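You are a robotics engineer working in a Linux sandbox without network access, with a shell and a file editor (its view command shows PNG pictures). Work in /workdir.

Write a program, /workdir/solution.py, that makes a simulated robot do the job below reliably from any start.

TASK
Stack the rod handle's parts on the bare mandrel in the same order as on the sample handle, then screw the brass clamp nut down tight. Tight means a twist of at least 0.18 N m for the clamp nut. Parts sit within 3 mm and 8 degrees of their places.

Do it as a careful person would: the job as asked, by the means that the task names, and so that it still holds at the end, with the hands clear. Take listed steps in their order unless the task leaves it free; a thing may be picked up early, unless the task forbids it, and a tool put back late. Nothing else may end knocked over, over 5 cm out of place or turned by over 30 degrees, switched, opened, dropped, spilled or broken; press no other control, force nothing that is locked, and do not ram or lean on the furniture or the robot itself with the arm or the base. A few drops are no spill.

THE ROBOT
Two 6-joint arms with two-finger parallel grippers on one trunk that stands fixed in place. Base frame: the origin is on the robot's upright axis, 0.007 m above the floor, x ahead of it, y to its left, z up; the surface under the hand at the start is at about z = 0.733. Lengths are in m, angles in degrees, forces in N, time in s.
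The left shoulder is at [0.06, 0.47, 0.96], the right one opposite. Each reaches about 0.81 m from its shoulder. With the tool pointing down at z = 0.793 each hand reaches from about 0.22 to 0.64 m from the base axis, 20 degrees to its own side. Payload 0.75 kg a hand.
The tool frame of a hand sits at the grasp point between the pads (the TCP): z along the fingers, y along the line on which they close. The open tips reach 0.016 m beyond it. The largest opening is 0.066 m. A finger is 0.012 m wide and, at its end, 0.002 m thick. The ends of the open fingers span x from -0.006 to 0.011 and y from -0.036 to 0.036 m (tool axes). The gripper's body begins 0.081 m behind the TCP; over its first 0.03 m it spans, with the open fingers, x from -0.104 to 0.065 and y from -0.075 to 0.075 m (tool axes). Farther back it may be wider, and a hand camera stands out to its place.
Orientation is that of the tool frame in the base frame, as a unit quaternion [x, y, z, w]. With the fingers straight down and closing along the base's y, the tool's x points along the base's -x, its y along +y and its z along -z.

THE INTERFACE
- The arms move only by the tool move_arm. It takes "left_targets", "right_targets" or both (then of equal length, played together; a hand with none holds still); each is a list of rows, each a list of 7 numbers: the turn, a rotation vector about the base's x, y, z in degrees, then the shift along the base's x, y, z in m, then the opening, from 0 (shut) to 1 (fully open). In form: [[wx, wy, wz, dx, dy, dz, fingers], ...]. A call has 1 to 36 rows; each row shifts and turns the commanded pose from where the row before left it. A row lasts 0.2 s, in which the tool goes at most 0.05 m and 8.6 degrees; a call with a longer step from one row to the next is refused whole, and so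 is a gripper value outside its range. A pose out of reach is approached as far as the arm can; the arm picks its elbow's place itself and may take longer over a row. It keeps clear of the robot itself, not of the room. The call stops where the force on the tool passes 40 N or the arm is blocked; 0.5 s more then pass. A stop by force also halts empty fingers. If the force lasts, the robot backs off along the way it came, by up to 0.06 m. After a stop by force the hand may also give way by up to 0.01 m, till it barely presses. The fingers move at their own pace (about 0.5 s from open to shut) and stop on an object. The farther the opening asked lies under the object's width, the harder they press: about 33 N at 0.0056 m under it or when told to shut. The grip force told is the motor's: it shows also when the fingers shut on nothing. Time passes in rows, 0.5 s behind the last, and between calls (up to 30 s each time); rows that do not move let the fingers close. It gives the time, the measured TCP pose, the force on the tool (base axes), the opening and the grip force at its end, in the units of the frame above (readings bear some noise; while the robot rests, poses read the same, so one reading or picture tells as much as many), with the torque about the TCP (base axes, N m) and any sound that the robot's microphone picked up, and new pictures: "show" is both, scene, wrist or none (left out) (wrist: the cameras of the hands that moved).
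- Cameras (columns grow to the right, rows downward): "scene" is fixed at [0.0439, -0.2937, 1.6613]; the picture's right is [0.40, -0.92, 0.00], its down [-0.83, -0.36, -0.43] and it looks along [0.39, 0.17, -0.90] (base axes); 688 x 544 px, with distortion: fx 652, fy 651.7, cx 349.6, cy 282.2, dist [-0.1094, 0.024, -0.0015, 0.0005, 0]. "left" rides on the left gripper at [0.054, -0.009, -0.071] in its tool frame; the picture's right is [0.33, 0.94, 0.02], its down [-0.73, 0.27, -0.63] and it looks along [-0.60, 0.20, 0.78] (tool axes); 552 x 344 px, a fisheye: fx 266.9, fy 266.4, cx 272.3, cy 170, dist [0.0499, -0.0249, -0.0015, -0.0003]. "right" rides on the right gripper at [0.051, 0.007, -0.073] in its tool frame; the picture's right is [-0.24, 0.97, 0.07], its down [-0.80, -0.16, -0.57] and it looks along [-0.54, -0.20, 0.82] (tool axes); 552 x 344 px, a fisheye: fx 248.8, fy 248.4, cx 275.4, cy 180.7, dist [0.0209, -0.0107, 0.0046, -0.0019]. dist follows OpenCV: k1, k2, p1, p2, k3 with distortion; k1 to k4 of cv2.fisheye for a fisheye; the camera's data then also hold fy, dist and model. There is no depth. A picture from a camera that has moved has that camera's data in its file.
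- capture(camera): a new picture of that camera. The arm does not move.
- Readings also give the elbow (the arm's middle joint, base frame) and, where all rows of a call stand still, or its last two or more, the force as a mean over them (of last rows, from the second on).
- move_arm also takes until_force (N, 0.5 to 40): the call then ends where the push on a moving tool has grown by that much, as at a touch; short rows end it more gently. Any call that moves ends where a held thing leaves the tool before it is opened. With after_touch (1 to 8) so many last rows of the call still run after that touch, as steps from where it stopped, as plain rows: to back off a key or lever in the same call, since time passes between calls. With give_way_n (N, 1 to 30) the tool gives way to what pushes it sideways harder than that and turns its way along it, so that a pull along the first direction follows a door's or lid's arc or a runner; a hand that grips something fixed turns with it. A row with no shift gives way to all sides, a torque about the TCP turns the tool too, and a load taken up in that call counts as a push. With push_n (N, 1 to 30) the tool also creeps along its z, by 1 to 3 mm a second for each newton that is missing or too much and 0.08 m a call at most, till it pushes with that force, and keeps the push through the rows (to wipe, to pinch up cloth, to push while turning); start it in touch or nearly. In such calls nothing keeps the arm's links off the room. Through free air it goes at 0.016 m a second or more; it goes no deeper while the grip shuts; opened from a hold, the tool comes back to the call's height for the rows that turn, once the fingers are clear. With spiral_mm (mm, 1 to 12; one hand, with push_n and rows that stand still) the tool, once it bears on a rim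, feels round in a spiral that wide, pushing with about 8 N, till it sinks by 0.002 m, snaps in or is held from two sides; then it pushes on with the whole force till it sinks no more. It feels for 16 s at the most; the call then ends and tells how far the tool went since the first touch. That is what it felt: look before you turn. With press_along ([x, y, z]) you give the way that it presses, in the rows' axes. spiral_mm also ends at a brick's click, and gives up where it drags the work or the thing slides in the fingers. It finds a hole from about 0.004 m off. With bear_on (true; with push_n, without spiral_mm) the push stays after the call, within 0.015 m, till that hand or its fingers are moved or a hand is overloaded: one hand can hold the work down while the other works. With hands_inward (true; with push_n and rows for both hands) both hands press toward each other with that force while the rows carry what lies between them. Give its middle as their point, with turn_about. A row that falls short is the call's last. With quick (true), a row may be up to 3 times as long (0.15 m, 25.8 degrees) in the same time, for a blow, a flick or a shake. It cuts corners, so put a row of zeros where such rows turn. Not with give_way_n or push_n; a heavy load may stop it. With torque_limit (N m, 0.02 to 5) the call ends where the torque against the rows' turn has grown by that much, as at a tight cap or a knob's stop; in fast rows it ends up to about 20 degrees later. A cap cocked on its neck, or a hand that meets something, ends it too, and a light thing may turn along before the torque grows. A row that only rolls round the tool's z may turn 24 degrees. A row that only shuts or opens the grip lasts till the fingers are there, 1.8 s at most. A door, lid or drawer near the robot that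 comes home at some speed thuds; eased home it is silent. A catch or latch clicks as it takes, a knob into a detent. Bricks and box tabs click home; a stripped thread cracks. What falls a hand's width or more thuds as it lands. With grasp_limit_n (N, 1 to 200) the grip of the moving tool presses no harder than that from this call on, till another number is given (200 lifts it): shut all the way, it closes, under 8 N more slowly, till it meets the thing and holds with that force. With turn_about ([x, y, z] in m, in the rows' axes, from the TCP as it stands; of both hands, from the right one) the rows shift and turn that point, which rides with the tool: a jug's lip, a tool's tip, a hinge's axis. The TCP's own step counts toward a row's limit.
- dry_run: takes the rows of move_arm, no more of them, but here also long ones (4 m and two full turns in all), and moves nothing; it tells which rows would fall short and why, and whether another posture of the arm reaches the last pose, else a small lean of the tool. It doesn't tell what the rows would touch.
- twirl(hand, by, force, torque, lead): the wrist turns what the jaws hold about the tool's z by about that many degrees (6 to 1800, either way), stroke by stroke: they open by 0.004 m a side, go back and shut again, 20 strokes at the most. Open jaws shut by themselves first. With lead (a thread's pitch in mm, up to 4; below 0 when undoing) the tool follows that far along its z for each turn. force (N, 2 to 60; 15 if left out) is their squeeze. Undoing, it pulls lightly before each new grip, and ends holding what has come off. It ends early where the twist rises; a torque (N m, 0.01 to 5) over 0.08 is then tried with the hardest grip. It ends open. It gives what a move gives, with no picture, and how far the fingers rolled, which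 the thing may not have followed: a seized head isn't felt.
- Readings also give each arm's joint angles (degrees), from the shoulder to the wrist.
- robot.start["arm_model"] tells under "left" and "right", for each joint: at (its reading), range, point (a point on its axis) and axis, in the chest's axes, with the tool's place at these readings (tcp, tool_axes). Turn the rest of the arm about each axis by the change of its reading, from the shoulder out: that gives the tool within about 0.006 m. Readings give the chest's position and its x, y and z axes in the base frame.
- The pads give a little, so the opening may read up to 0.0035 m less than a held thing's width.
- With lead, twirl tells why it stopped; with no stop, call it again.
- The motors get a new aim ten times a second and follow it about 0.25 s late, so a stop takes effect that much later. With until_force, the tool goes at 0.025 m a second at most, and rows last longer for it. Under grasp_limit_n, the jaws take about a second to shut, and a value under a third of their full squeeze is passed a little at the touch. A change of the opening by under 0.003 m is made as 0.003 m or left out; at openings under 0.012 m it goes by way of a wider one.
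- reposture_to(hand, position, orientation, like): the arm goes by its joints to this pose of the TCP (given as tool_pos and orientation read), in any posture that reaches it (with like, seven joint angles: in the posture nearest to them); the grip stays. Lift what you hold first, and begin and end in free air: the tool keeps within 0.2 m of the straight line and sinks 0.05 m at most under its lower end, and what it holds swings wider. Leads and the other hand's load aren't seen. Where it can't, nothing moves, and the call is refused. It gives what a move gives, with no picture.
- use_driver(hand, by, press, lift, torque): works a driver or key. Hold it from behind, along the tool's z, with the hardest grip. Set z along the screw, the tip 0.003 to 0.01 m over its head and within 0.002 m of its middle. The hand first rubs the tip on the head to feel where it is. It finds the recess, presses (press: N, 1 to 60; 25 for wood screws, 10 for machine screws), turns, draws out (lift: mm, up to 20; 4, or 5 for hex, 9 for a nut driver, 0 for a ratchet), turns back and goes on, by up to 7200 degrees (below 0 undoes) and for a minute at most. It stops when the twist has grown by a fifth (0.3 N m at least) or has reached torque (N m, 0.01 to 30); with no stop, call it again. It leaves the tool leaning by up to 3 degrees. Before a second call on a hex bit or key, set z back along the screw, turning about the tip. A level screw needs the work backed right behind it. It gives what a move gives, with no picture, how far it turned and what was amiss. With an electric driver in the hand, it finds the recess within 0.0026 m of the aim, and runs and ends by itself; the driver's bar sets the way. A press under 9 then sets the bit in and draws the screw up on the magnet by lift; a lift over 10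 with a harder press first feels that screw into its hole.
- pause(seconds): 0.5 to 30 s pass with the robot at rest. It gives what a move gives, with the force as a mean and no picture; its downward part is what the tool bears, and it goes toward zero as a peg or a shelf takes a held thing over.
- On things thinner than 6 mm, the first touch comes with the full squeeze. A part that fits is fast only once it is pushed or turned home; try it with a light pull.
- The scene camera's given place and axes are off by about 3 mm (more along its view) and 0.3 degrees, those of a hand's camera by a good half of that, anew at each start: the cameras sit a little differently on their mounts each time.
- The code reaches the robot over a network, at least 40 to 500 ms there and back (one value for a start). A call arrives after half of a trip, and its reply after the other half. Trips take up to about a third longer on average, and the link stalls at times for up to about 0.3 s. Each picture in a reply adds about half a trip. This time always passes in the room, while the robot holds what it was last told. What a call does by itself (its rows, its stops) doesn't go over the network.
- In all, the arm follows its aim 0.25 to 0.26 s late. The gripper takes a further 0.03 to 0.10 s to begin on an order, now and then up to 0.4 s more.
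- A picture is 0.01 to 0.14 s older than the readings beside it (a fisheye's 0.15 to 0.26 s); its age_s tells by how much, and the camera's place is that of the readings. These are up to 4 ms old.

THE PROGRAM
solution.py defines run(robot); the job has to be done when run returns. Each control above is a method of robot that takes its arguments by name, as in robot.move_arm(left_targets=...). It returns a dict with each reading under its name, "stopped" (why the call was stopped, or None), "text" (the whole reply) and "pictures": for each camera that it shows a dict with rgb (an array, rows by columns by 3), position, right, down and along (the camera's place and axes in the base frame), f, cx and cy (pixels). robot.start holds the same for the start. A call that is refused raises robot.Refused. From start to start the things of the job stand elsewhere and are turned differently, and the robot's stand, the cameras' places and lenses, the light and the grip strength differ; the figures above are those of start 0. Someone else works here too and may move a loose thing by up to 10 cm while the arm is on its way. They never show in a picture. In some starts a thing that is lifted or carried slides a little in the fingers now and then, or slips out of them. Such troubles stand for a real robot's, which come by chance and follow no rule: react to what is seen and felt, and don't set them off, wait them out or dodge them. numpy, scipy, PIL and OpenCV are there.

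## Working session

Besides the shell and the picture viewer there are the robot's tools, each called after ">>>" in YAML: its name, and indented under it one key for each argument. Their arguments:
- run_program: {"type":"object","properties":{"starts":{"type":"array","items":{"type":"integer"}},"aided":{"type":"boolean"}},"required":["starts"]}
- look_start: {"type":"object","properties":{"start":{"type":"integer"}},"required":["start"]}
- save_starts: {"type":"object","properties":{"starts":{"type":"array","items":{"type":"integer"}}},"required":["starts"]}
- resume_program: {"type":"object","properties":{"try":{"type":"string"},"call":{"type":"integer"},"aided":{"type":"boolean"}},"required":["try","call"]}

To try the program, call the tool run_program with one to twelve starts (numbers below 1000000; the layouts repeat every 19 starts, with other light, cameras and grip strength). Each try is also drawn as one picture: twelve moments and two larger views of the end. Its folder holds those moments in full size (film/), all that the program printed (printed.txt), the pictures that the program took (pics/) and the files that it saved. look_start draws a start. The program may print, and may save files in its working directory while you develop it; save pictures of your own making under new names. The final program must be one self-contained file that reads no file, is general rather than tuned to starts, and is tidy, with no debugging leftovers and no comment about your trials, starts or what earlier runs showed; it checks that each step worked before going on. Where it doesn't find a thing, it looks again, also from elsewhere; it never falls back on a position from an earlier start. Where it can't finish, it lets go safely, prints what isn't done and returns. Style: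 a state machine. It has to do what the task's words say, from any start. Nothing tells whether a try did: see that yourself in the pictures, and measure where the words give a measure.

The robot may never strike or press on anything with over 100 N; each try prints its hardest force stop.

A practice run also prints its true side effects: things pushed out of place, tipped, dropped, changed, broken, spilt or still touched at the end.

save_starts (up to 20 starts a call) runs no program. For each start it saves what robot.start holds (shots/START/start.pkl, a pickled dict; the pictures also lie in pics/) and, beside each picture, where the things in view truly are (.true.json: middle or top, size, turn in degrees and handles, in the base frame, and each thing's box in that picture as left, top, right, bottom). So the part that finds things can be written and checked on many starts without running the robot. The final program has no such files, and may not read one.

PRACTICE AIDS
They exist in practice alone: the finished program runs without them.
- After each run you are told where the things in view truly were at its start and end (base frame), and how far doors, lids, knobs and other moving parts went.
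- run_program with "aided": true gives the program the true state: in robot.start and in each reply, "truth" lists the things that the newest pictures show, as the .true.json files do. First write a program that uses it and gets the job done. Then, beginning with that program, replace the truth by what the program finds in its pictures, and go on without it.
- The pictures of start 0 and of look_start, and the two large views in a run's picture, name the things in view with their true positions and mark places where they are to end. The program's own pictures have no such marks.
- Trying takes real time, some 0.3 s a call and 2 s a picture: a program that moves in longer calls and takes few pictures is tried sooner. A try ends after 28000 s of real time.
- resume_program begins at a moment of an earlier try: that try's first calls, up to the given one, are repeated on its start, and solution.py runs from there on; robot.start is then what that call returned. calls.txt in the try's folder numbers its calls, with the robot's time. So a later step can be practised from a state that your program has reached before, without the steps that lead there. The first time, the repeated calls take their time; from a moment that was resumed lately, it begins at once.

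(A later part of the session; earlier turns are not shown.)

>>> run_program:
  starts: [146,147,148,149,150,151,152,153,154,155]

```text
start 146: the program ran to its end; ended at 1572 s after 1004 calls; force stops 0; side effects: none; picture: runs/060_start146/film.png
truly, at the start (base frame, m): mandrel stand middle [0.35, 0.106, 0.843], turned -54.0 degrees; butt ring middle [0.228, 0.08, 0.737], turned -133.0 degrees; trim ring middle [0.339, -0.199, 0.735], turned -74.0 degrees; long cork grip middle [0.284, -0.107, 0.753], turned -114.0 degrees; burl ring middle [0.312, -0.047, 0.736], turned 144.0 degrees; trim ring middle [0.221, 0.232, 0.735], turned 158.0 degrees; rod reel seat middle [0.264, -0.042, 0.759], turned 62.0 degrees; trim ring middle [0.408, -0.054, 0.735], turned -96.0 degrees; short cork grip middle [0.444, 0.216, 0.743], turned -16.0 degrees; burl ring middle [0.293, 0.267, 0.736], turned -173.0 degrees; winding check middle [0.222, -0.061, 0.735], turned -95.0 degrees; clamp nut middle [0.332, -0.136, 0.738], turned -39.0 degrees; lid middle [0.524, 0.121, 0.941], turned -28.0 degrees; sample rod handle middle [0.374, 0.231, 0.845], turned -100.0 degrees; spooler plug middle [0.548, 0.208, 0.793], turned -91.0 degrees; water bottle middle [0.524, 0.121, 0.837], turned -28.0 degrees
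truly, at the end (base frame, m): mandrel stand middle [0.353, 0.109, 0.843], turned -66.0 degrees; butt ring middle [0.353, 0.109, 0.758], turned 8.0 degrees; trim ring middle [0.352, 0.109, 0.768], turned -114.0 degrees; long cork grip middle [0.353, 0.109, 0.794], turned -169.0 degrees; burl ring middle [0.353, 0.109, 0.822], turned 146.0 degrees; trim ring middle [0.353, 0.109, 0.831], turned -86.0 degrees; rod reel seat middle [0.352, 0.109, 0.863], turned 12.0 degrees; trim ring middle [0.352, 0.109, 0.894], turned -78.0 degrees; short cork grip middle [0.353, 0.109, 0.91], turned 57.0 degrees; burl ring middle [0.352, 0.109, 0.927], turned -168.0 degrees; winding check middle [0.352, 0.109, 0.938], turned -35.0 degrees; clamp nut middle [0.353, 0.109, 0.949], turned 179.0 degrees; take-up spool middle [0.499, -0.559, 0.815], turned -21.0 degrees; motor shaft middle [0.516, -0.515, 0.815], turned to -0.0 degrees (shut 0.0, open 360.0); line guide middle [0.588, -0.528, 0.832], slid to 0.0 (shut -0.05, open 0.036); sample rod handle middle [0.374, 0.231, 0.845], turned -100.0 degrees
truly, parts that move: power switch turns from -12 (shut) to 12 (open) degrees: 12 at the start, 12 to 12 on the way, 12 at the end; speed dial turns from 0 (shut) to 240 (open) degrees: 0 at the start, 0 to 0 on the way, 0 at the end; drag knob turns from 0 (shut) to 240 (open) degrees: 120 at the start, 120 to 120 on the way, 120 at the end; motor shaft turns from 0 (shut) to 360 (open) degrees: -0 at the start, -0 to -0 on the way, -0 at the end; line guide slides from -50 (shut) to 36 (open) mm: 0 at the start, 0 to 0 on the way, 0 at the end
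The nut took a twist of 0.26 N m.
Done: the handle is stacked and the nut is tight.

start 147: the program ran to its end; ended at 1888 s after 1046 calls; force stops 0; side effects: none; picture: runs/060_start147/film.png
truly, at the start (base frame, m): mandrel stand middle [0.372, 0.097, 0.856], turned -68.0 degrees; butt ring middle [0.49, 0.124, 0.748], turned -50.0 degrees; trim ring middle [0.328, 0.195, 0.745], turned 110.0 degrees; long cork grip middle [0.336, -0.102, 0.764], turned -143.0 degrees; burl ring middle [0.383, -0.061, 0.747], turned -5.0 degrees; trim ring middle [0.39, -0.18, 0.745], turned 51.0 degrees; rod reel seat middle [0.257, -0.074, 0.77], turned -174.0 degrees; trim ring middle [0.341, -0.248, 0.745], turned -143.0 degrees; short cork grip middle [0.358, -0.011, 0.754], turned -43.0 degrees; burl ring middle [0.284, -0.021, 0.747], turned -102.0 degrees; winding check middle [0.292, 0.166, 0.746], turned -174.0 degrees; clamp nut middle [0.423, -0.01, 0.749], turned 143.0 degrees; lid middle [0.492, 0.039, 0.951], turned -75.0 degrees; sample rod handle middle [0.4, 0.201, 0.858], turned -88.0 degrees; water bottle middle [0.492, 0.039, 0.848], turned -75.0 degrees; soaking tub middle [0.547, -0.093, 0.779], turned -88.0 degrees
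truly, at the end (base frame, m): mandrel stand middle [0.378, 0.099, 0.856], turned -76.0 degrees; butt ring middle [0.378, 0.099, 0.769], turned -24.0 degrees; trim ring middle [0.378, 0.099, 0.908], turned 172.0 degrees; long cork grip middle [0.378, 0.099, 0.806], turned -143.0 degrees; burl ring middle [0.378, 0.099, 0.943], turned 47.0 degrees; trim ring middle [0.378, 0.099, 0.844], turned -70.0 degrees; rod reel seat middle [0.378, 0.099, 0.876], turned 162.0 degrees; trim ring middle [0.377, 0.099, 0.779], turned -114.0 degrees; short cork grip middle [0.378, 0.099, 0.925], turned 23.0 degrees; burl ring middle [0.378, 0.099, 0.834], turned -45.0 degrees; winding check middle [0.378, 0.099, 0.953], turned -141.0 degrees; clamp nut middle [0.378, 0.099, 0.965], turned -156.0 degrees; take-up spool middle [0.55, -0.611, 0.825], turned -18.0 degrees; motor shaft middle [0.564, -0.567, 0.825], turned to -0.0 degrees (shut 0.0, open 360.0); line guide middle [0.637, -0.574, 0.843], slid to 0.0 (shut -0.05, open 0.036); power switch middle [0.596, -0.42, 0.844], turned to 12.0 degrees (shut -12.0, open 12.0)
truly, parts that move: motor shaft turns from 0 (shut) to 360 (open) degrees: -0 at the start, -0 to -0 on the way, -0 at the end; line guide slides from -50 (shut) to 36 (open) mm: 0 at the start, 0 to 0 on the way, 0 at the end; power switch turns from -12 (shut) to 12 (open) degrees: 12 at the start, 12 to 12 on the way, 12 at the end; jog button slides from 0 (shut) to 4 (open) mm: -0 at the start, -0 to -0 on the way, -0 at the end; speed dial turns from 0 (shut) to 240 (open) degrees: 0 at the start, 0 to 0 on the way, 0 at the end
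Setback: the butt ring is not where it was
Setback: the butt ring is not where it was
Setback: the butt ring cannot be reached safely
Setback: the butt ring is not where it was
Setback: the butt ring is not where it was
Setback: the butt ring is not where it was
Setback: the butt ring cannot be reached safely
Setback: the butt ring is not in sight
Setback: the butt ring is not where it was
Setback: the butt ring is not where it was
Setback: the butt ring is not where it was
Setback: the butt ring is not where it was
The nut took a twist of 0.31 N m.
Done: the handle is stacked and the nut is tight.

start 148: the program ran to its end; ended at 1284 s after 838 calls; force stops 0; side effects: none; picture: runs/060_start148/film.png
truly, at the start (base frame, m): mandrel stand middle [0.295, -0.025, 0.852], turned 104.0 degrees; butt ring middle [0.339, -0.3, 0.744], turned 17.0 degrees; trim ring middle [0.217, 0.001, 0.741], turned 170.0 degrees; long cork grip middle [0.223, -0.086, 0.76], turned 59.0 degrees; burl ring middle [0.381, -0.167, 0.743], turned 91.0 degrees; trim ring middle [0.381, -0.025, 0.741], turned 77.0 degrees; rod reel seat middle [0.284, -0.172, 0.766], turned 111.0 degrees; trim ring middle [0.323, -0.241, 0.741], turned -166.0 degrees; short cork grip middle [0.322, 0.155, 0.75], turned -121.0 degrees; burl ring middle [0.284, 0.081, 0.743], turned -83.0 degrees; winding check middle [0.438, 0.048, 0.742], turned -78.0 degrees; clamp nut middle [0.355, -0.089, 0.745], turned 158.0 degrees; sample rod handle middle [0.386, 0.111, 0.854], turned -94.0 degrees; lid middle [0.505, -0.045, 0.947], turned -114.0 degrees; spooler plug middle [0.523, 0.066, 0.799], turned -94.0 degrees; water bottle middle [0.505, -0.045, 0.844], turned -114.0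 degrees
truly, at the end (base frame, m): mandrel stand middle [0.298, -0.037, 0.852], turned 83.0 degrees; butt ring middle [0.298, -0.037, 0.765], turned 16.0 degrees; trim ring middle [0.298, -0.037, 0.775], turned 26.0 degrees; long cork grip middle [0.298, -0.037, 0.802], turned -94.0 degrees; burl ring middle [0.298, -0.037, 0.83], turned 123.0 degrees; trim ring middle [0.297, -0.037, 0.84], turned 80.0 degrees; rod reel seat middle [0.297, -0.037, 0.872], turned 109.0 degrees; trim ring middle [0.298, -0.037, 0.904], turned -169.0 degrees; short cork grip middle [0.298, -0.037, 0.92], turned -172.0 degrees; burl ring middle [0.298, -0.037, 0.938], turned -111.0 degrees; winding check middle [0.298, -0.037, 0.949], turned -178.0 degrees; clamp nut middle [0.298, -0.037, 0.961], turned -28.0 degrees; motor shaft middle [0.462, -0.656, 0.821], turned to -0.0 degrees (shut 0.0, open 360.0); take-up spool middle [0.443, -0.699, 0.821], turned -24.0 degrees; line guide middle [0.534, -0.671, 0.839], slid to 0.0 (shut -0.05, open 0.036); jog button middle [0.509, -0.512, 0.813], slid to -0.0 (shut 0.0, open 0.004)
truly, parts that move: line guide slides from -50 (shut) to 36 (open) mm: 0 at the start, 0 to 0 on the way, 0 at the end; jog button slides from 0 (shut) to 4 (open) mm: -0 at the start, -0 to -0 on the way, -0 at the end; power switch turns from -12 (shut) to 12 (open) degrees: 12 at the start, 12 to 12 on the way, 12 at the end; speed dial turns from 0 (shut) to 240 (open) degrees: 0 at the start, 0 to 0 on the way, 0 at the end; motor shaft turns from 0 (shut) to 360 (open) degrees: -0 at the start, -0 to -0 on the way, -0 at the end
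The nut took a twist of 0.28 N m.
Done: the handle is stacked and the nut is tight.

start 149: the program ran to its end; ended at 1633 s after 981 calls; force stops 0; side effects: none; picture: runs/060_start149/film.png
truly, at the start (base frame, m): mandrel stand middle [0.402, 0.064, 0.85], turned 85.0 degrees; butt ring middle [0.269, -0.092, 0.737], turned -86.0 degrees; trim ring middle [0.294, 0.08, 0.734], turned -100.0 degrees; long cork grip middle [0.389, -0.055, 0.754], turned 115.0 degrees; burl ring middle [0.237, -0.131, 0.736], turned -174.0 degrees; trim ring middle [0.248, 0.05, 0.734], turned 156.0 degrees; rod reel seat middle [0.375, -0.172, 0.76], turned 75.0 degrees; trim ring middle [0.242, -0.204, 0.734], turned -121.0 degrees; short cork grip middle [0.274, 0.166, 0.743], turned 171.0 degrees; burl ring middle [0.36, 0.221, 0.736], turned -115.0 degrees; winding check middle [0.296, -0.008, 0.735], turned -44.0 degrees; clamp nut middle [0.313, -0.136, 0.738], turned 36.0 degrees; sample rod handle middle [0.468, 0.153, 0.851], turned -100.0 degrees; lid middle [0.469, -0.029, 0.94], turned -88.0 degrees; spooler plug middle [0.581, 0.093, 0.792], turned -96.0 degrees; water bottle middle [0.469, -0.029, 0.837], turned -88.0 degrees
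truly, at the end (base frame, m): mandrel stand middle [0.407, 0.068, 0.85], turned 71.0 degrees; butt ring middle [0.406, 0.068, 0.759], turned -55.0 degrees; trim ring middle [0.406, 0.068, 0.77], turned -76.0 degrees; long cork grip middle [0.407, 0.068, 0.797], turned -111.0 degrees; burl ring middle [0.407, 0.068, 0.939], turned 20.0 degrees; trim ring middle [0.407, 0.068, 0.837], turned 57.0 degrees; rod reel seat middle [0.407, 0.068, 0.87], turned 14.0 degrees; trim ring middle [0.407, 0.068, 0.903], turned 134.0 degrees; short cork grip middle [0.407, 0.068, 0.92], turned 80.0 degrees; burl ring middle [0.407, 0.068, 0.827], turned 14.0 degrees; winding check middle [0.407, 0.068, 0.95], turned -28.0 degrees; clamp nut middle [0.407, 0.068, 0.962], turned 28.0 degrees; take-up spool middle [0.462, -0.667, 0.814], turned -27.0 degrees; motor shaft middle [0.483, -0.625, 0.814], turned to -0.0 degrees (shut 0.0, open 360.0); line guide middle [0.554, -0.644, 0.832], slid to 0.0 (shut -0.05, open 0.036)
truly, parts that move: power switch turns from -12 (shut) to 12 (open) degrees: 12 at the start, 12 to 12 on the way, 12 at the end; speed dial turns from 0 (shut) to 240 (open) degrees: 0 at the start, 0 to 0 on the way, 0 at the end; drag knob turns from 0 (shut) to 240 (open) degrees: 120 at the start, 120 to 120 on the way, 120 at the end; line guide slides from -50 (shut) to 36 (open) mm: 0 at the start, 0 to 0 on the way, 0 at the end; motor shaft turns from 0 (shut) to 360 (open) degrees: -0 at the start, -0 to -0 on the way, -0 at the end
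The nut took a twist of 0.32 N m.
Done: the handle is stacked and the nut is tight.

start 150: the program ran to its end; ended at 1644 s after 1085 calls; force stops 0; side effects: none; picture: runs/060_start150/film.png
truly, at the start (base frame, m): mandrel stand middle [0.45, -0.062, 0.853], turned -11.0 degrees; butt ring middle [0.264, -0.241, 0.747], turned 17.0 degrees; trim ring middle [0.385, 0.153, 0.744], turned -124.0 degrees; long cork grip middle [0.337, -0.201, 0.763], turned -30.0 degrees; burl ring middle [0.415, -0.294, 0.746], turned -147.0 degrees; trim ring middle [0.279, -0.133, 0.744], turned 10.0 degrees; rod reel seat middle [0.411, -0.18, 0.768], turned -21.0 degrees; trim ring middle [0.317, -0.021, 0.744], turned 135.0 degrees; short cork grip middle [0.364, 0.063, 0.753], turned 72.0 degrees; burl ring middle [0.265, 0.026, 0.746], turned -37.0 degrees; winding check middle [0.439, -0.239, 0.745], turned 74.0 degrees; clamp nut middle [0.31, -0.081, 0.748], turned 48.0 degrees; sample rod handle middle [0.478, 0.125, 0.854], turned -77.0 degrees; lid middle [0.589, -0.014, 0.951], turned -84.0 degrees; water bottle middle [0.589, -0.014, 0.847], turned -84.0 degrees; spooler plug middle [0.599, 0.073, 0.802], turned -89.0 degrees
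truly, at the end (base frame, m): mandrel stand middle [0.453, -0.059, 0.853], turned -41.0 degrees; butt ring middle [0.453, -0.058, 0.767], turned -160.0 degrees; trim ring middle [0.453, -0.059, 0.904], turned 15.0 degrees; long cork grip middle [0.453, -0.059, 0.804], turned -35.0 degrees; burl ring middle [0.453, -0.059, 0.831], turned -35.0 degrees; trim ring middle [0.453, -0.059, 0.841], turned 161.0 degrees; rod reel seat middle [0.453, -0.059, 0.872], turned 50.0 degrees; trim ring middle [0.453, -0.059, 0.778], turned 53.0 degrees; short cork grip middle [0.453, -0.059, 0.919], turned 24.0 degrees; burl ring middle [0.453, -0.059, 0.937], turned -153.0 degrees; winding check middle [0.453, -0.059, 0.947], turned 170.0 degrees; clamp nut middle [0.453, -0.059, 0.959], turned -109.0 degrees; motor shaft middle [0.594, -0.651, 0.825], turned to -0.0 degrees (shut 0.0, open 360.0); take-up spool middle [0.578, -0.695, 0.825], turned -19.0 degrees
truly, parts that move: power switch turns from -12 (shut) to 12 (open) degrees: 12 at the start, 12 to 12 on the way, 12 at the end; jog button slides from 0 (shut) to 4 (open) mm: -0 at the start, -0 to -0 on the way, -0 at the end; speed dial turns from 0 (shut) to 240 (open) degrees: 0 at the start, 0 to 0 on the way, 0 at the end; run switch turns from -22 (shut) to 22 (open) degrees: -22 at the start, -22 to -22 on the way, -22 at the end; motor shaft turns from 0 (shut) to 360 (open) degrees: -0 at the start, -0 to -0 on the way, -0 at the end
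The nut took a twist of 0.32 N m.
Done: the handle is stacked and the nut is tight.

start 151: the program ran to its end; ended at 1346 s after 857 calls; force stops 0; side effects: none; picture: runs/060_start151/film.png
truly, at the start (base frame, m): mandrel stand middle [0.38, 0.075, 0.852], turned -116.0 degrees; butt ring middle [0.306, -0.086, 0.738], turned -161.0 degrees; trim ring middle [0.269, 0.238, 0.735], turned -49.0 degrees; long cork grip middle [0.301, -0.14, 0.755], turned 99.0 degrees; burl ring middle [0.227, 0.044, 0.737], turned 156.0 degrees; trim ring middle [0.283, 0.045, 0.735], turned -6.0 degrees; rod reel seat middle [0.242, -0.18, 0.761], turned 62.0 degrees; trim ring middle [0.364, -0.17, 0.735], turned 7.0 degrees; short cork grip middle [0.344, 0.19, 0.744], turned -102.0 degrees; burl ring middle [0.362, -0.042, 0.737], turned 88.0 degrees; winding check middle [0.41, -0.047, 0.736], turned -140.0 degrees; clamp nut middle [0.286, 0.128, 0.738], turned -49.0 degrees; lid middle [0.499, 0.041, 0.941], turned -94.0 degrees; sample rod handle middle [0.425, 0.187, 0.853], turned -94.0 degrees; water bottle middle [0.499, 0.041, 0.837], turned -94.0 degrees; spooler plug middle [0.572, 0.135, 0.793], turned -96.0 degrees
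truly, at the end (base frame, m): mandrel stand middle [0.377, 0.075, 0.852], turned -121.0 degrees; butt ring middle [0.376, 0.075, 0.76], turned -40.0 degrees; trim ring middle [0.376, 0.075, 0.771], turned -122.0 degrees; long cork grip middle [0.377, 0.075, 0.799], turned 92.0 degrees; burl ring middle [0.377, 0.075, 0.942], turned -87.0 degrees; trim ring middle [0.377, 0.075, 0.839], turned 102.0 degrees; rod reel seat middle [0.377, 0.075, 0.873], turned 26.0 degrees; trim ring middle [0.377, 0.075, 0.907], turned -20.0 degrees; short cork grip middle [0.377, 0.075, 0.924], turned -20.0 degrees; burl ring middle [0.377, 0.075, 0.829], turned -178.0 degrees; winding check middle [0.377, 0.075, 0.953], turned 47.0 degrees; clamp nut middle [0.377, 0.075, 0.966], turned 118.0 degrees; take-up spool middle [0.456, -0.624, 0.815], turned -26.0 degrees; motor shaft middle [0.477, -0.582, 0.815], turned to -0.0 degrees (shut 0.0, open 360.0); power switch middle [0.53, -0.443, 0.833], turned to 12.0 degrees (shut -12.0, open 12.0); line guide middle [0.548, -0.601, 0.832], slid to 0.0 (shut -0.05, open 0.036)
truly, parts that move: power switch turns from -12 (shut) to 12 (open) degrees: 12 at the start, 12 to 12 on the way, 12 at the end; speed dial turns from 0 (shut) to 240 (open) degrees: 0 at the start, 0 to 0 on the way, 0 at the end; motor shaft turns from 0 (shut) to 360 (open) degrees: -0 at the start, -0 to -0 on the way, -0 at the end; line guide slides from -50 (shut) to 36 (open) mm: 0 at the start, 0 to 0 on the way, 0 at the end; jog button slides from 0 (shut) to 4 (open) mm: -0 at the start, -0 to -0 on the way, -0 at the end
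The nut took a twist of 0.31 N m.
Done: the handle is stacked and the nut is tight.

start 152: the program ran to its end; ended at 1481 s after 899 calls; force stops 0; side effects: none; picture: runs/060_start152/film.png
truly, at the start (base frame, m): mandrel stand middle [0.412, -0.026, 0.845], turned -83.0 degrees; butt ring middle [0.222, -0.181, 0.739], turned -4.0 degrees; trim ring middle [0.259, 0.012, 0.737], turned 38.0 degrees; long cork grip middle [0.342, -0.15, 0.755], turned -107.0 degrees; burl ring middle [0.437, -0.159, 0.738], turned 164.0 degrees; trim ring middle [0.332, -0.299, 0.737], turned 5.0 degrees; rod reel seat middle [0.389, -0.217, 0.761], turned 69.0 degrees; trim ring middle [0.331, -0.247, 0.737], turned -32.0 degrees; short cork grip middle [0.28, 0.068, 0.745], turned 4.0 degrees; burl ring middle [0.269, 0.115, 0.738], turned 107.0 degrees; winding check middle [0.323, 0.004, 0.737], turned -147.0 degrees; clamp nut middle [0.312, -0.053, 0.74], turned -22.0 degrees; sample rod handle middle [0.409, 0.091, 0.847], turned -101.0 degrees; lid middle [0.541, -0.097, 0.943], turned -94.0 degrees; spooler plug middle [0.579, 0.016, 0.795], turned -96.0 degrees; water bottle middle [0.541, -0.097, 0.839], turned -94.0 degrees
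truly, at the end (base frame, m): mandrel stand middle [0.407, -0.019, 0.845], turned -119.0 degrees; butt ring middle [0.407, -0.019, 0.76], turned -118.0 degrees; trim ring middle [0.407, -0.019, 0.896], turned -79.0 degrees; long cork grip middle [0.407, -0.019, 0.796], turned 5.0 degrees; burl ring middle [0.407, -0.019, 0.824], turned 91.0 degrees; trim ring middle [0.407, -0.019, 0.833], turned 90.0 degrees; rod reel seat middle [0.407, -0.019, 0.865], turned 20.0 degrees; trim ring middle [0.407, -0.019, 0.77], turned -117.0 degrees; short cork grip middle [0.407, -0.019, 0.912], turned -100.0 degrees; burl ring middle [0.407, -0.019, 0.93], turned -131.0 degrees; winding check middle [0.407, -0.019, 0.94], turned -60.0 degrees; clamp nut middle [0.407, -0.019, 0.952], turned -163.0 degrees; power switch middle [0.54, -0.562, 0.835], turned to 12.0 degrees (shut -12.0, open 12.0); motor shaft middle [0.488, -0.702, 0.817], turned to -0.0 degrees (shut 0.0, open 360.0); take-up spool middle [0.467, -0.744, 0.817], turned -26.0 degrees; speed dial middle [0.572, -0.572, 0.834], turned to 0.0 degrees (shut 0.0, open 240.0)
truly, parts that move: power switch turns from -12 (shut) to 12 (open) degrees: 12 at the start, 12 to 12 on the way, 12 at the end; speed dial turns from 0 (shut) to 240 (open) degrees: 0 at the start, 0 to 0 on the way, 0 at the end; line guide slides from -50 (shut) to 36 (open) mm: 0 at the start, 0 to 0 on the way, 0 at the end; drag knob turns from 0 (shut) to 240 (open) degrees: 120 at the start, 120 to 120 on the way, 120 at the end; motor shaft turns from 0 (shut) to 360 (open) degrees: -0 at the start, -0 to -0 on the way, -0 at the end
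Setback: the butt ring is not where it was
Setback: stopped in row 11 (right hand): the held thing left the tool; the commanded pose is now the measured one
The nut took a twist of 0.29 N m.
Done: the handle is stacked and the nut is tight.

start 153: the program ran to its end; ended at 2505 s after 1420 calls; force stops 0; side effects: none; picture: runs/060_start153/film.png
truly, at the start (base frame, m): mandrel stand middle [0.495, -0.032, 0.851], turned -100.0 degrees; butt ring middle [0.403, -0.186, 0.745], turned 86.0 degrees; trim ring middle [0.416, 0.036, 0.743], turned -79.0 degrees; long cork grip middle [0.374, -0.03, 0.761], turned -119.0 degrees; burl ring middle [0.414, -0.073, 0.744], turned -5.0 degrees; trim ring middle [0.399, -0.286, 0.743], turned -75.0 degrees; rod reel seat middle [0.453, -0.29, 0.767], turned -1.0 degrees; trim ring middle [0.452, -0.131, 0.743], turned 85.0 degrees; short cork grip middle [0.48, 0.049, 0.751], turned -9.0 degrees; burl ring middle [0.457, -0.187, 0.744], turned -167.0 degrees; winding check middle [0.524, -0.181, 0.744], turned -33.0 degrees; clamp nut middle [0.346, -0.112, 0.746], turned -76.0 degrees; lid middle [0.608, -0.029, 0.949], turned -99.0 degrees; sample rod handle middle [0.531, 0.113, 0.853], turned -87.0 degrees; water bottle middle [0.608, -0.029, 0.845], turned -99.0 degrees; soaking tub middle [0.66, -0.194, 0.774], turned -92.0 degrees
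truly, at the end (base frame, m): mandrel stand middle [0.497, -0.035, 0.851], turned -131.0 degrees; butt ring middle [0.497, -0.035, 0.766], turned -152.0 degrees; trim ring middle [0.497, -0.035, 0.902], turned -69.0 degrees; long cork grip middle [0.497, -0.035, 0.802], turned -167.0 degrees; burl ring middle [0.497, -0.035, 0.935], turned -78.0 degrees; trim ring middle [0.497, -0.035, 0.839], turned -61.0 degrees; rod reel seat middle [0.497, -0.035, 0.87], turned 112.0 degrees; trim ring middle [0.497, -0.035, 0.776], turned -4.0 degrees; short cork grip middle [0.497, -0.035, 0.918], turned 31.0 degrees; burl ring middle [0.497, -0.035, 0.83], turned -45.0 degrees; winding check middle [0.497, -0.035, 0.945], turned 34.0 degrees; clamp nut middle [0.497, -0.035, 0.957], turned 77.0 degrees
truly, parts that move: power switch turns from -12 (shut) to 12 (open) degrees: 12 at the start, 12 to 12 on the way, 12 at the end; jog button slides from 0 (shut) to 4 (open) mm: -0 at the start, -0 to -0 on the way, -0 at the end; speed dial turns from 0 (shut) to 240 (open) degrees: 0 at the start, 0 to 0 on the way, 0 at the end
The nut took a twist of 0.33 N m.
Done: the handle is stacked and the nut is tight.

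start 154: the program ran to its end; ended at 1768 s after 1119 calls; force stops 0; side effects: none; picture: runs/060_start154/film.png
truly, at the start (base frame, m): mandrel stand middle [0.291, 0.022, 0.843], turned -55.0 degrees; butt ring middle [0.321, 0.192, 0.737], turned 96.0 degrees; trim ring middle [0.202, -0.009, 0.734], turned 155.0 degrees; long cork grip middle [0.399, -0.223, 0.753], turned 8.0 degrees; burl ring middle [0.346, -0.211, 0.736], turned 38.0 degrees; trim ring middle [0.396, 0.006, 0.734], turned -174.0 degrees; rod reel seat middle [0.342, -0.068, 0.758], turned 106.0 degrees; trim ring middle [0.276, -0.171, 0.734], turned 116.0 degrees; short cork grip middle [0.248, 0.175, 0.742], turned 125.0 degrees; burl ring middle [0.313, -0.129, 0.736], turned -115.0 degrees; winding check middle [0.328, 0.234, 0.735], turned -33.0 degrees; clamp nut middle [0.405, -0.089, 0.737], turned 160.0 degrees; lid middle [0.465, 0.068, 0.94], turned -45.0 degrees; water bottle middle [0.465, 0.068, 0.837], turned -45.0 degrees; power switch middle [0.577, -0.414, 0.832], turned to 12.0 degrees (shut -12.0, open 12.0); sample rod handle middle [0.393, 0.184, 0.845], turned -95.0 degrees
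truly, at the end (base frame, m): mandrel stand middle [0.299, 0.021, 0.843], turned -67.0 degrees; butt ring middle [0.299, 0.021, 0.757], turned 175.0 degrees; trim ring middle [0.299, 0.021, 0.894], turned -85.0 degrees; long cork grip middle [0.299, 0.021, 0.794], turned 4.0 degrees; burl ring middle [0.299, 0.021, 0.822], turned -94.0 degrees; trim ring middle [0.299, 0.021, 0.831], turned -135.0 degrees; rod reel seat middle [0.299, 0.021, 0.863], turned -63.0 degrees; trim ring middle [0.299, 0.021, 0.767], turned 82.0 degrees; short cork grip middle [0.299, 0.021, 0.91], turned 75.0 degrees; burl ring middle [0.299, 0.021, 0.928], turned -170.0 degrees; winding check middle [0.299, 0.021, 0.938], turned 168.0 degrees; clamp nut middle [0.299, 0.021, 0.95], turned -99.0 degrees; take-up spool middle [0.53, -0.605, 0.814], turned -18.0 degrees; motor shaft middle [0.545, -0.561, 0.814], turned to -0.0 degrees (shut 0.0, open 360.0)
truly, parts that move: power switch turns from -12 (shut) to 12 (open) degrees: 12 at the start, 12 to 12 on the way, 12 at the end; jog button slides from 0 (shut) to 4 (open) mm: -0 at the start, -0 to -0 on the way, -0 at the end; speed dial turns from 0 (shut) to 240 (open) degrees: 0 at the start, 0 to 0 on the way, 0 at the end; drag knob turns from 0 (shut) to 240 (open) degrees: 120 at the start, 120 to 120 on the way, 120 at the end; motor shaft turns from 0 (shut) to 360 (open) degrees: -0 at the start, -0 to -0 on the way, -0 at the end; line guide slides from -50 (shut) to 36 (open) mm: 0 at the start, 0 to 0 on the way, 0 at the end; run switch turns from -22 (shut) to 22 (open) degrees: -22 at the start, -22 to -22 on the way, -22 at the end
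Setback: the long cork is not where it was
The nut took a twist of 0.32 N m.
Done: the handle is stacked and the nut is tight.

start 155: the program ran to its end; ended at 1569 s after 838 calls; force stops 0; side effects: none; picture: runs/060_start155/film.png
truly, at the start (base frame, m): mandrel stand middle [0.326, 0.091, 0.861], turned -179.0 degrees; butt ring middle [0.322, 0.218, 0.756], turned 141.0 degrees; trim ring middle [0.227, 0.274, 0.753], turned 33.0 degrees; long cork grip middle [0.401, -0.023, 0.771], turned 21.0 degrees; burl ring middle [0.299, -0.044, 0.755], turned 168.0 degrees; trim ring middle [0.332, 0.011, 0.753], turned 10.0 degrees; rod reel seat middle [0.357, -0.065, 0.777], turned -52.0 degrees; trim ring middle [0.229, 0.105, 0.753], turned 64.0 degrees; short cork grip middle [0.22, -0.026, 0.761], turned -19.0 degrees; burl ring middle [0.355, -0.178, 0.755], turned -120.0 degrees; winding check middle [0.241, 0.193, 0.754], turned 10.0 degrees; clamp nut middle [0.291, -0.097, 0.756], turned 14.0 degrees; lid middle [0.514, 0.112, 0.959], turned -112.0 degrees; sample rod handle middle [0.408, 0.226, 0.863], turned -102.0 degrees; water bottle middle [0.514, 0.112, 0.856], turned -112.0 degrees; spooler plug middle [0.526, 0.206, 0.811], turned -91.0 degrees
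truly, at the end (base frame, m): mandrel stand middle [0.323, 0.092, 0.861], turned 169.0 degrees; butt ring middle [0.323, 0.093, 0.776], turned -153.0 degrees; trim ring middle [0.323, 0.092, 0.912], turned -180.0 degrees; long cork grip middle [0.323, 0.093, 0.812], turned -74.0 degrees; burl ring middle [0.323, 0.092, 0.84], turned 158.0 degrees; trim ring middle [0.323, 0.092, 0.849], turned 162.0 degrees; rod reel seat middle [0.323, 0.092, 0.881], turned 160.0 degrees; trim ring middle [0.322, 0.092, 0.786], turned 176.0 degrees; short cork grip middle [0.323, 0.092, 0.928], turned 48.0 degrees; burl ring middle [0.323, 0.092, 0.945], turned 177.0 degrees; winding check middle [0.323, 0.092, 0.955], turned 19.0 degrees; clamp nut middle [0.323, 0.092, 0.967], turned -138.0 degrees; take-up spool middle [0.485, -0.562, 0.833], turned -21.0 degrees; motor shaft middle [0.502, -0.518, 0.833], turned to -0.0 degrees (shut 0.0, open 360.0); line guide middle [0.574, -0.53, 0.851], slid to 0.0 (shut -0.05, open 0.036); speed dial middle [0.574, -0.38, 0.85], turned to 0.0 degrees (shut 0.0, open 240.0)
truly, parts that move: speed dial turns from 0 (shut) to 240 (open) degrees: 0 at the start, 0 to 0 on the way, 0 at the end; motor shaft turns from 0 (shut) to 360 (open) degrees: -0 at the start, -0 to -0 on the way, -0 at the end; line guide slides from -50 (shut) to 36 (open) mm: 0 at the start, 0 to 0 on the way, 0 at the end; power switch turns from -12 (shut) to 12 (open) degrees: 12 at the start, 12 to 12 on the way, 12 at the end; jog button slides from 0 (shut) to 4 (open) mm: -0 at the start, -0 to -0 on the way, -0 at the end
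The nut took a twist of 0.32 N m.
Done: the handle is stacked and the nut is tight.
```

```bash
cd /workdir; ls runs/060_start146 runs/060_start146/film; ls runs/060_start146/pics | tail -6; cat m3.py; sed -n '/# -* the nut/,$p' src/40_job.py | grep -v "note("
```

```text
runs/060_start146:
calls.txt
film
film.png
pics
printed.txt
solution.py

runs/060_start146/film:
00_0s.png
01_64s.png
02_137s.png
03_212s.png
04_379s.png
05_552s.png
06_695s.png
07_848s.png
08_1060s.png
09_1189s.png
10_1375s.png
11_1572s.png
994_left.json
994_left.png
995_left.json
995_left.png
998_left.json
998_left.png
import sys,cv2,numpy as np
# m3.py cols width run:file,file ...
cols,w=int(sys.argv[1]),int(sys.argv[2]); T=[]
for a in sys.argv[3:]:
    r,fs=a.split(':')
    for f in fs.split(','):
        im=cv2.imread(f'runs/{r}/pics/{f}.png') if not f.startswith('film') else cv2.imread(f'runs/{r}/{f}.png')
        im=cv2.resize(im,(w,int(im.shape[0]*w/im.shape[1])),interpolation=cv2.INTER_AREA); cv2.putText(im,r[-3:]+' '+f,(4,14),0,.45,(0,0,255)); T.append(im)
rows=[]
for i in range(0,len(T),cols):
    t=T[i:i+cols]; h=max(x.shape[0] for x in t); t=[np.pad(x,((0,h-x.shape[0]),(0,0),(0,0))) for x in t]; rows.append(np.pad(np.hstack(t),((0,0),(0,w*(cols-len(t))),(0,0))))
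cv2.imwrite('v/a.png',np.vstack(rows))
    # ------------------------------------------------------------ the nut

    def find_nut(self, *guesses):
        """Measure where the nut's foot is. Returns the middle of its rim in the tool frame."""
        arm = self.worker
        edges = Edges(arm.view(), self.scale)
        foot, _, agree = max((edges.follow(NUT, guess, UP, 0.012) for guess in (self.nut, *guesses)), key=itemgetter(2))
        if agree < 0.4 or abs(foot[2] - self.nut[2]) > 0.018:
            raise Setback("the nut is not in sight")
        self.nut, self.tip = foot, at_height(foot, self.tip[2])
        return (foot + outline(NUT, self.scale)[0].mean() * UP - arm.pos) @ arm.level @ arm.axes

    def reach_nut(self):
        """Bring the open fingers down round the nut. Seen from opposite sides, it shows where the wrist's axis is."""
        arm = self.worker
        self.take_turn(arm, NUT_OPENING)
        arm.level = self.plumb
        self.way, self.nut = self.posture(self.tip), self.tip - 0.012 * UP
        axes = self.plumb.T @ attitude(*self.way)
        self.hover(self.tip, axes)
        seen = self.look(arm, self.tip)[0].search(NUT, grid(self.nut, 0.05, 0.002), self.scale, 0.3)
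        self.find_nut(*(foot for _, foot in seen[:1]))
        goal = self.tip + self.stray + 0.006 * UP
        arm.go(goal, within_reach(arm.side, goal, axes))
        arm.roll(90, look=True)
        seen = self.find_nut()
        arm.half_turn(-90, look=True)
        carried = self.held[0] + outline(NUT, self.scale)[0].mean() * self.held[1]
        self.hub = at_height((seen + self.find_nut()) / 2, carried[2] + 0.001)  # any deeper, the pads would hook under the rim
        arm.roll(0, look=True)
        off = arm.level @ arm.axes @ (self.find_nut() - self.hub)
        arm.go(arm.pos + off + 0.002 * UP)
        return self.tighten if self.seated else self.run_down

    def centre(self):
        """Bring the wrist's axis onto the nut, and the pads level with its rim."""
        arm = self.worker
        for _ in range(5):
            axes, before = arm.level @ arm.axes, arm.pos
            off = self.find_nut() - self.hub
            if np.hypot(*off[:2]) < 0.0013 and abs(off[2]) < 0.002:
                break
            if abs(off[1]) > 0.008:
                off[2] = 0.004  # the rim may hang on a pad, and comes off it when the hand sinks
            off = axes @ off
            arm.settle(before[2] + off[2])
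            off = off + before - arm.pos
            arm.sidle(0.8 * (off - axes[:, 2] * off[2] / axes[2, 2]), look=True)

    def run_down(self):
        """Spin the nut down with a light grip, till it resists or sinks no farther."""
        arm, heights = self.worker, []
        reach = 400 / max(self.way[1], 4.5)  # a leaning hand can follow the nut only a short way
        recent = int(400 / reach)
        while len(heights) <= recent or heights[-1] < heights[-1 - recent] - 0.0006:
            arm.roll(-reach, look=True)
            self.centre()
            heights.append(self.nut[2])
            self.nut_start = max(self.nut_start, self.nut[2])
            arm.grip(0.0, grasp_limit_n=7, rest=0)
            try:
                arm.roll(reach, 9, torque_limit=0.07 + 0.002 * self.way[1], rest=1)
            except Halted as stop:
                if "torque" not in str(stop):
                    raise
                break
            finally:
                arm.let_go(NUT_OPENING)
        self.seated = True
        return self.reach_nut

    def tighten(self):
        """Turn the nut on with a hard grip, till the twist stays well over what is asked, or has risen over it in two strokes."""
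        arm, peaks = self.worker, [0.0]
        ample = 1.5 * TIGHT + 0.45 * np.sin(np.radians(self.way[1]))  # a leaning wrist also feels the stand's rocking
        for _ in range(4):
            arm.sidle(twist=-28, rest=0)
            arm.sidle(twist=4, look=True)
            self.centre()
            arm.grip(0.0, grasp_limit_n=60)
            arm.bear_down(6.5)
            twists = [0.0]
            while len(twists) < 17 and sum(twists[-3:]) < 3 * ample:
                arm.sidle(twist=3)
                twists.append(arm.twist)
            arm.let_go(NUT_OPENING)
            arm.sidle(twist=27 - 3 * len(twists), rest=0)
            peaks = sorted([*peaks, max(twists)])
            if sum(twists[-3:]) >= 3 * ample or peaks[-2] > 1.35 * TIGHT or peaks[-1] < TIGHT / 2:
                break
        self.seated = self.tight = peaks[-1] > TIGHT and self.nut[2] < self.nut_start - 0.003
        if not self.tight:
            raise Setback("the nut is not down tight")
        print(f"The nut took a twist of {peaks[-1]:.2f} N m.")
        arm.lift(0.05, rest=0)
        return self.finish

    # ------------------------------------------------------------ setbacks and the end

    def recover(self):
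        """Get the hand clear and empty; then begin again from a fresh look, unless too much has gone wrong."""
        arm = self.hand
        if NUT in self.stacked or not arm.holding:
            arm.let_go(max(arm.opening, 0.04))
        if arm.pos[2] < self.ceiling - 0.03:
            arm.lift(0.06, rest=0)
        if arm.holding:
            self.put_down()
            self.upset = True
        if self.setbacks >= PATIENCE or self.tight:
            return self.finish
        over_tip = self.tip is not None and apart(arm.pos, self.tip) < 0.04
        return self.look_for_slipped if over_tip and self.upset and arm is self.worker and self.kind in LOOSE else self.survey

    def finish(self):
        for arm in self.arms.values():
            self.park(arm)

    def report(self):
        missing = Counter(STOCK + [NUT]) - Counter(self.stacked)
        if missing:
            print("Not done: still to be put on the mandrel:", ", ".join(missing.elements()))
        print("Done: the handle is stacked and the nut is tight." if self.tight else "Not done: the nut is not tight.")
```

View /workdir/runs/060_start152/film.png

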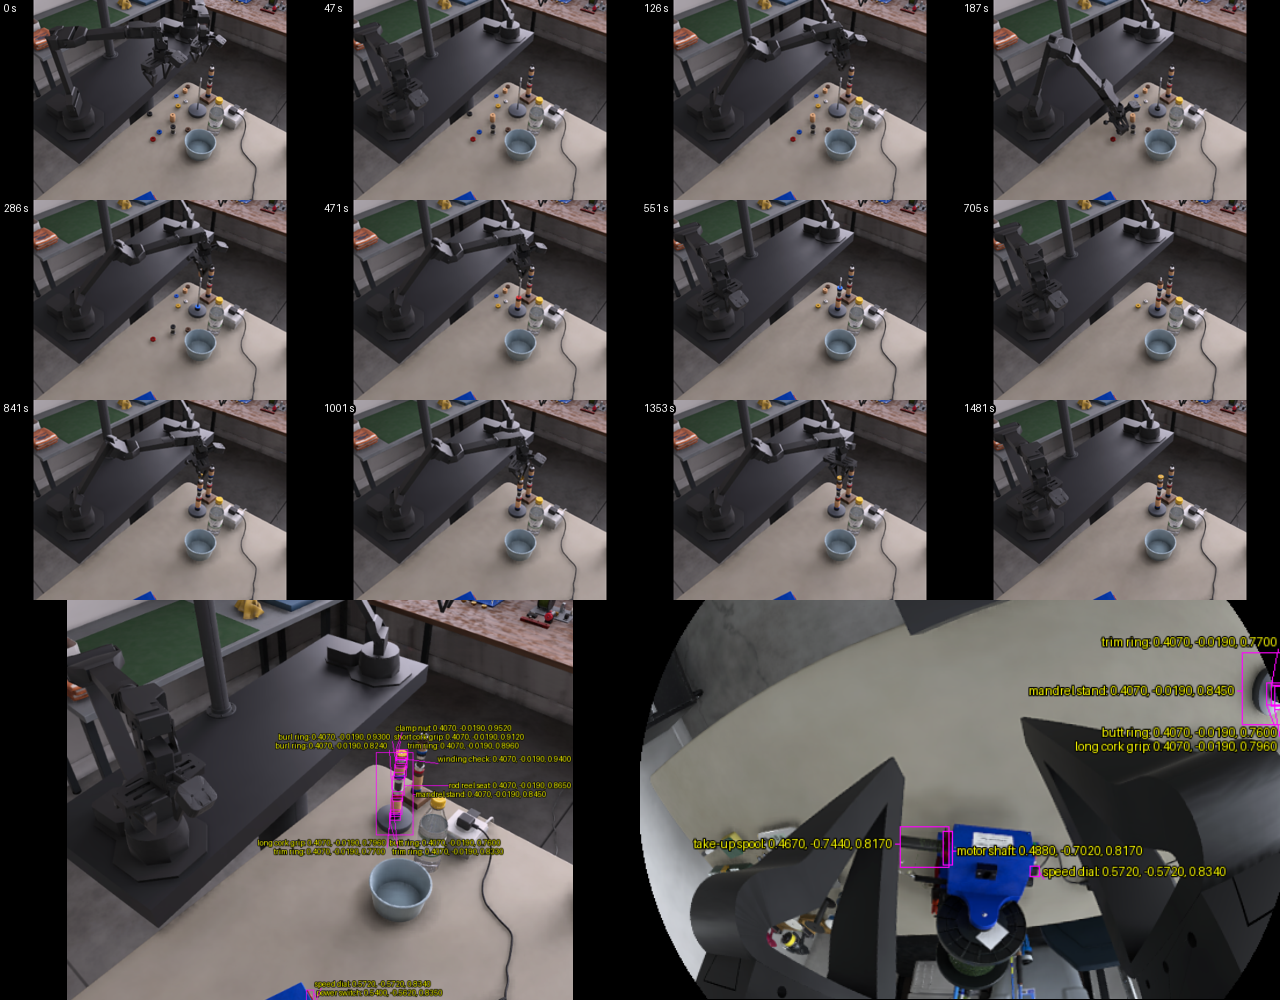

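```bash
cd /workdir; cat > endv.py <<'EOF'
import sys,glob,cv2,numpy as np
T=[]
for d in sorted(glob.glob(f'runs/{sys.argv[1]}_start*')):
    fs=sorted(glob.glob(d+'/film/*.png')); a=cv2.imread(fs[-1])
    hsv=cv2.cvtColor(a,cv2.COLOR_BGR2HSV)
    h,w=a.shape[:2]
    x0,x1,y0,y1=int(w*.52),int(w*.86),int(h*.24),int(h*.70)
    im=cv2.resize(a[y0:y1,x0:x1],None,fx=400/(x1-x0),fy=400/(x1-x0),interpolation=cv2.INTER_CUBIC)
    cv2.putText(im,d[-3:],(4,18),0,.6,(0,0,255),2); T.append(im)
print(a.shape)
while len(T)%4: T.append(T[0]*0)
cv2.imwrite('v/a.png',np.vstack([np.hstack(T[i:i+4]) for i in range(0,len(T),4)]))
EOF
python endv.py 060
```

```text
(400, 640, 3)
```

View /workdir/v/a.png

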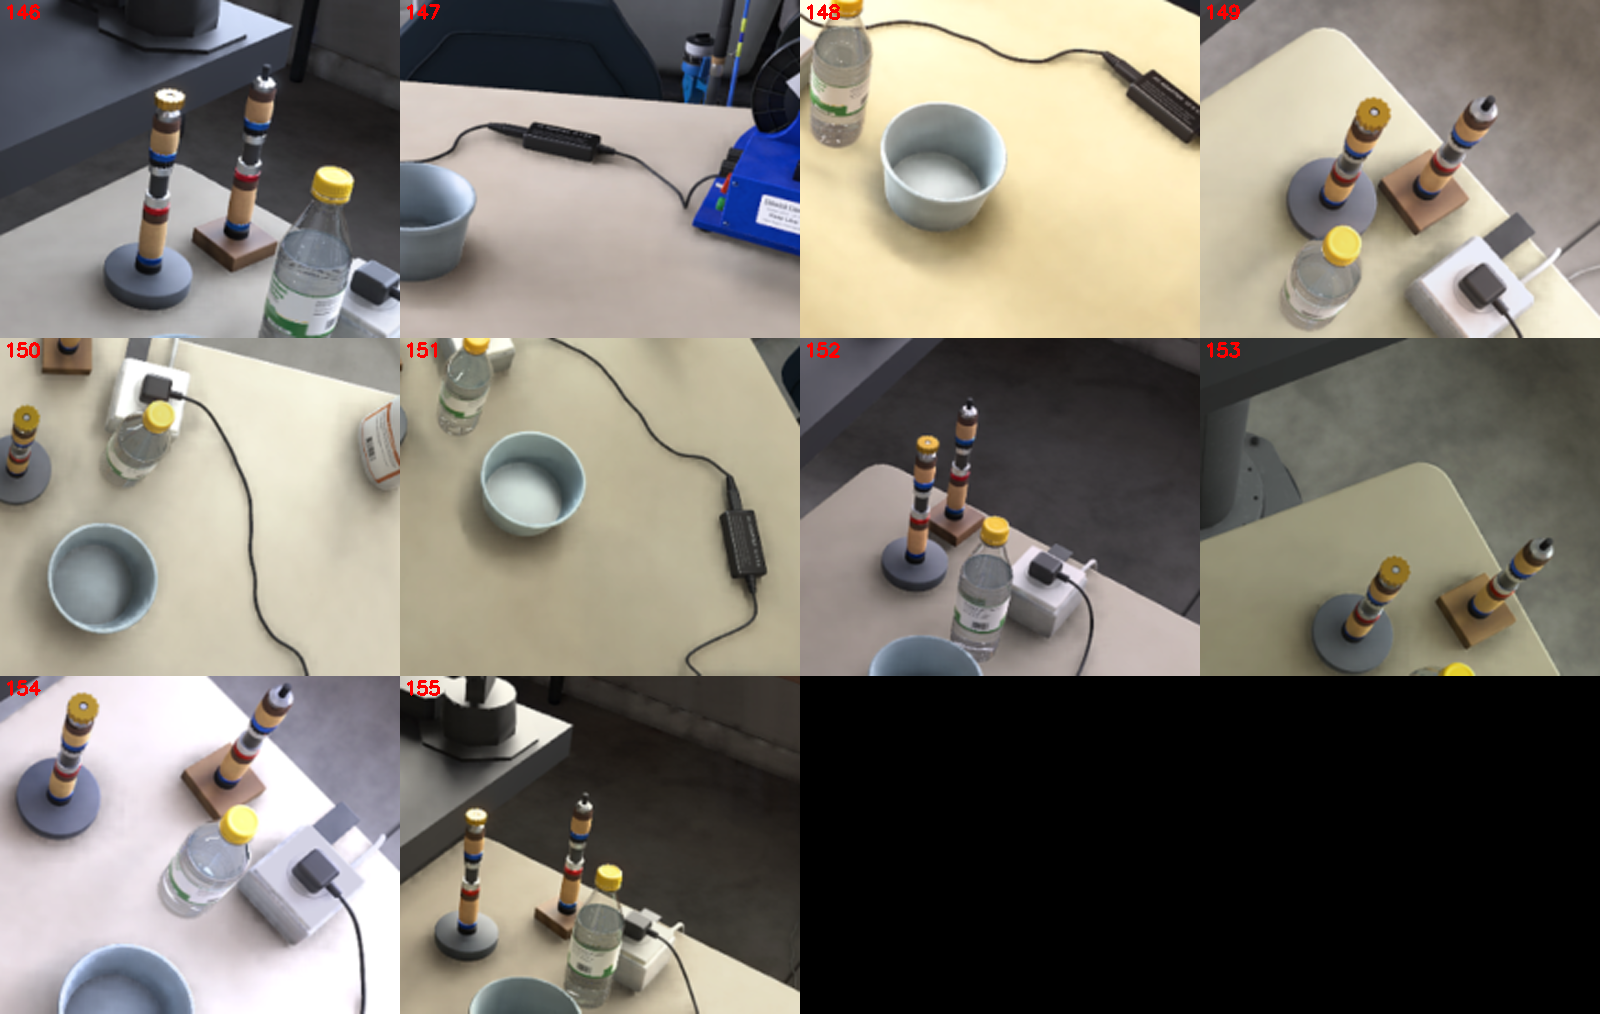

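```bash
cd /workdir; cat > endv2.py <<'EOF'
import sys,glob,cv2,numpy as np
T=[]
for s in (147,148,150,151):
    d=f'runs/060_start{s}'
    a=cv2.imread(sorted(glob.glob(d+'/film/*.png'))[-1]); h,w=a.shape[:2]
    x0,x1,y0,y1=int(w*.28),int(w*.66),int(h*.0),int(h*.60)
    im=cv2.resize(a[y0:y1,x0:x1],None,fx=600/(x1-x0),fy=600/(x1-x0),interpolation=cv2.INTER_CUBIC)
    cv2.putText(im,d[-3:],(4,18),0,.6,(0,0,255),2); T.append(im)
cv2.imwrite('v/a.png',np.vstack([np.hstack(T[i:i+2]) for i in range(0,len(T),2)]))
EOF
python endv2.py; cmp solution.py final_v5.py && cmp solution.py runs/060_start146/solution.py && echo same; grep -n "open(\|imwrite\|pickle\|truth\|note(\|^import\|^from" solution.py; grep -n -i "start [0-9]\|trial\|debug\|earlier run\|TODO" solution.py; grep -n "print(" solution.py; sed -n 1,30p solution.py; grep -il "thud" runs/060_*/calls.txt; head -3 runs/060_start152/calls.txt
```

```text
same
1:from collections import Counter
2:from functools import cache, reduce
3:from itertools import product
4:from operator import itemgetter
6:import cv2
7:import numpy as np
8:from scipy.ndimage import distance_transform_edt
9:from scipy.spatial.transform import Rotation
1735:        print(f"The nut took a twist of {peaks[-1]:.2f} N m.")
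1763:            print("Not done: still to be put on the mandrel:", ", ".join(missing.elements()))
1764:        print("Done: the handle is stacked and the nut is tight." if self.tight else "Not done: the nut is not tight.")
1774:            print("Setback:", trouble)
from collections import Counter
from functools import cache, reduce
from itertools import product
from operator import itemgetter

import cv2
import numpy as np
from scipy.ndimage import distance_transform_edt
from scipy.spatial.transform import Rotation

# ---------------------------------------------------------------- geometry

UP = np.array([0.0, 0.0, 1.0])
DOWN = np.diag([-1.0, 1.0, -1.0])

first = itemgetter(0)


def unit(v):
    return v / np.linalg.norm(v, axis=-1, keepdims=True)


def rot(axis, angle):
    """Rotation matrices about one of the coordinate axes."""
    angle = np.asarray(angle, float)
    m = np.zeros(angle.shape + (3, 3))
    i, j = (axis + 1) % 3, (axis + 2) % 3
    m[..., axis, axis] = 1
    m[..., i, i] = m[..., j, j] = np.cos(angle)
    m[..., j, i] = np.sin(angle)
1 3.8 s move_arm
2 6.2 s move_arm
3 6.3 s capture
```

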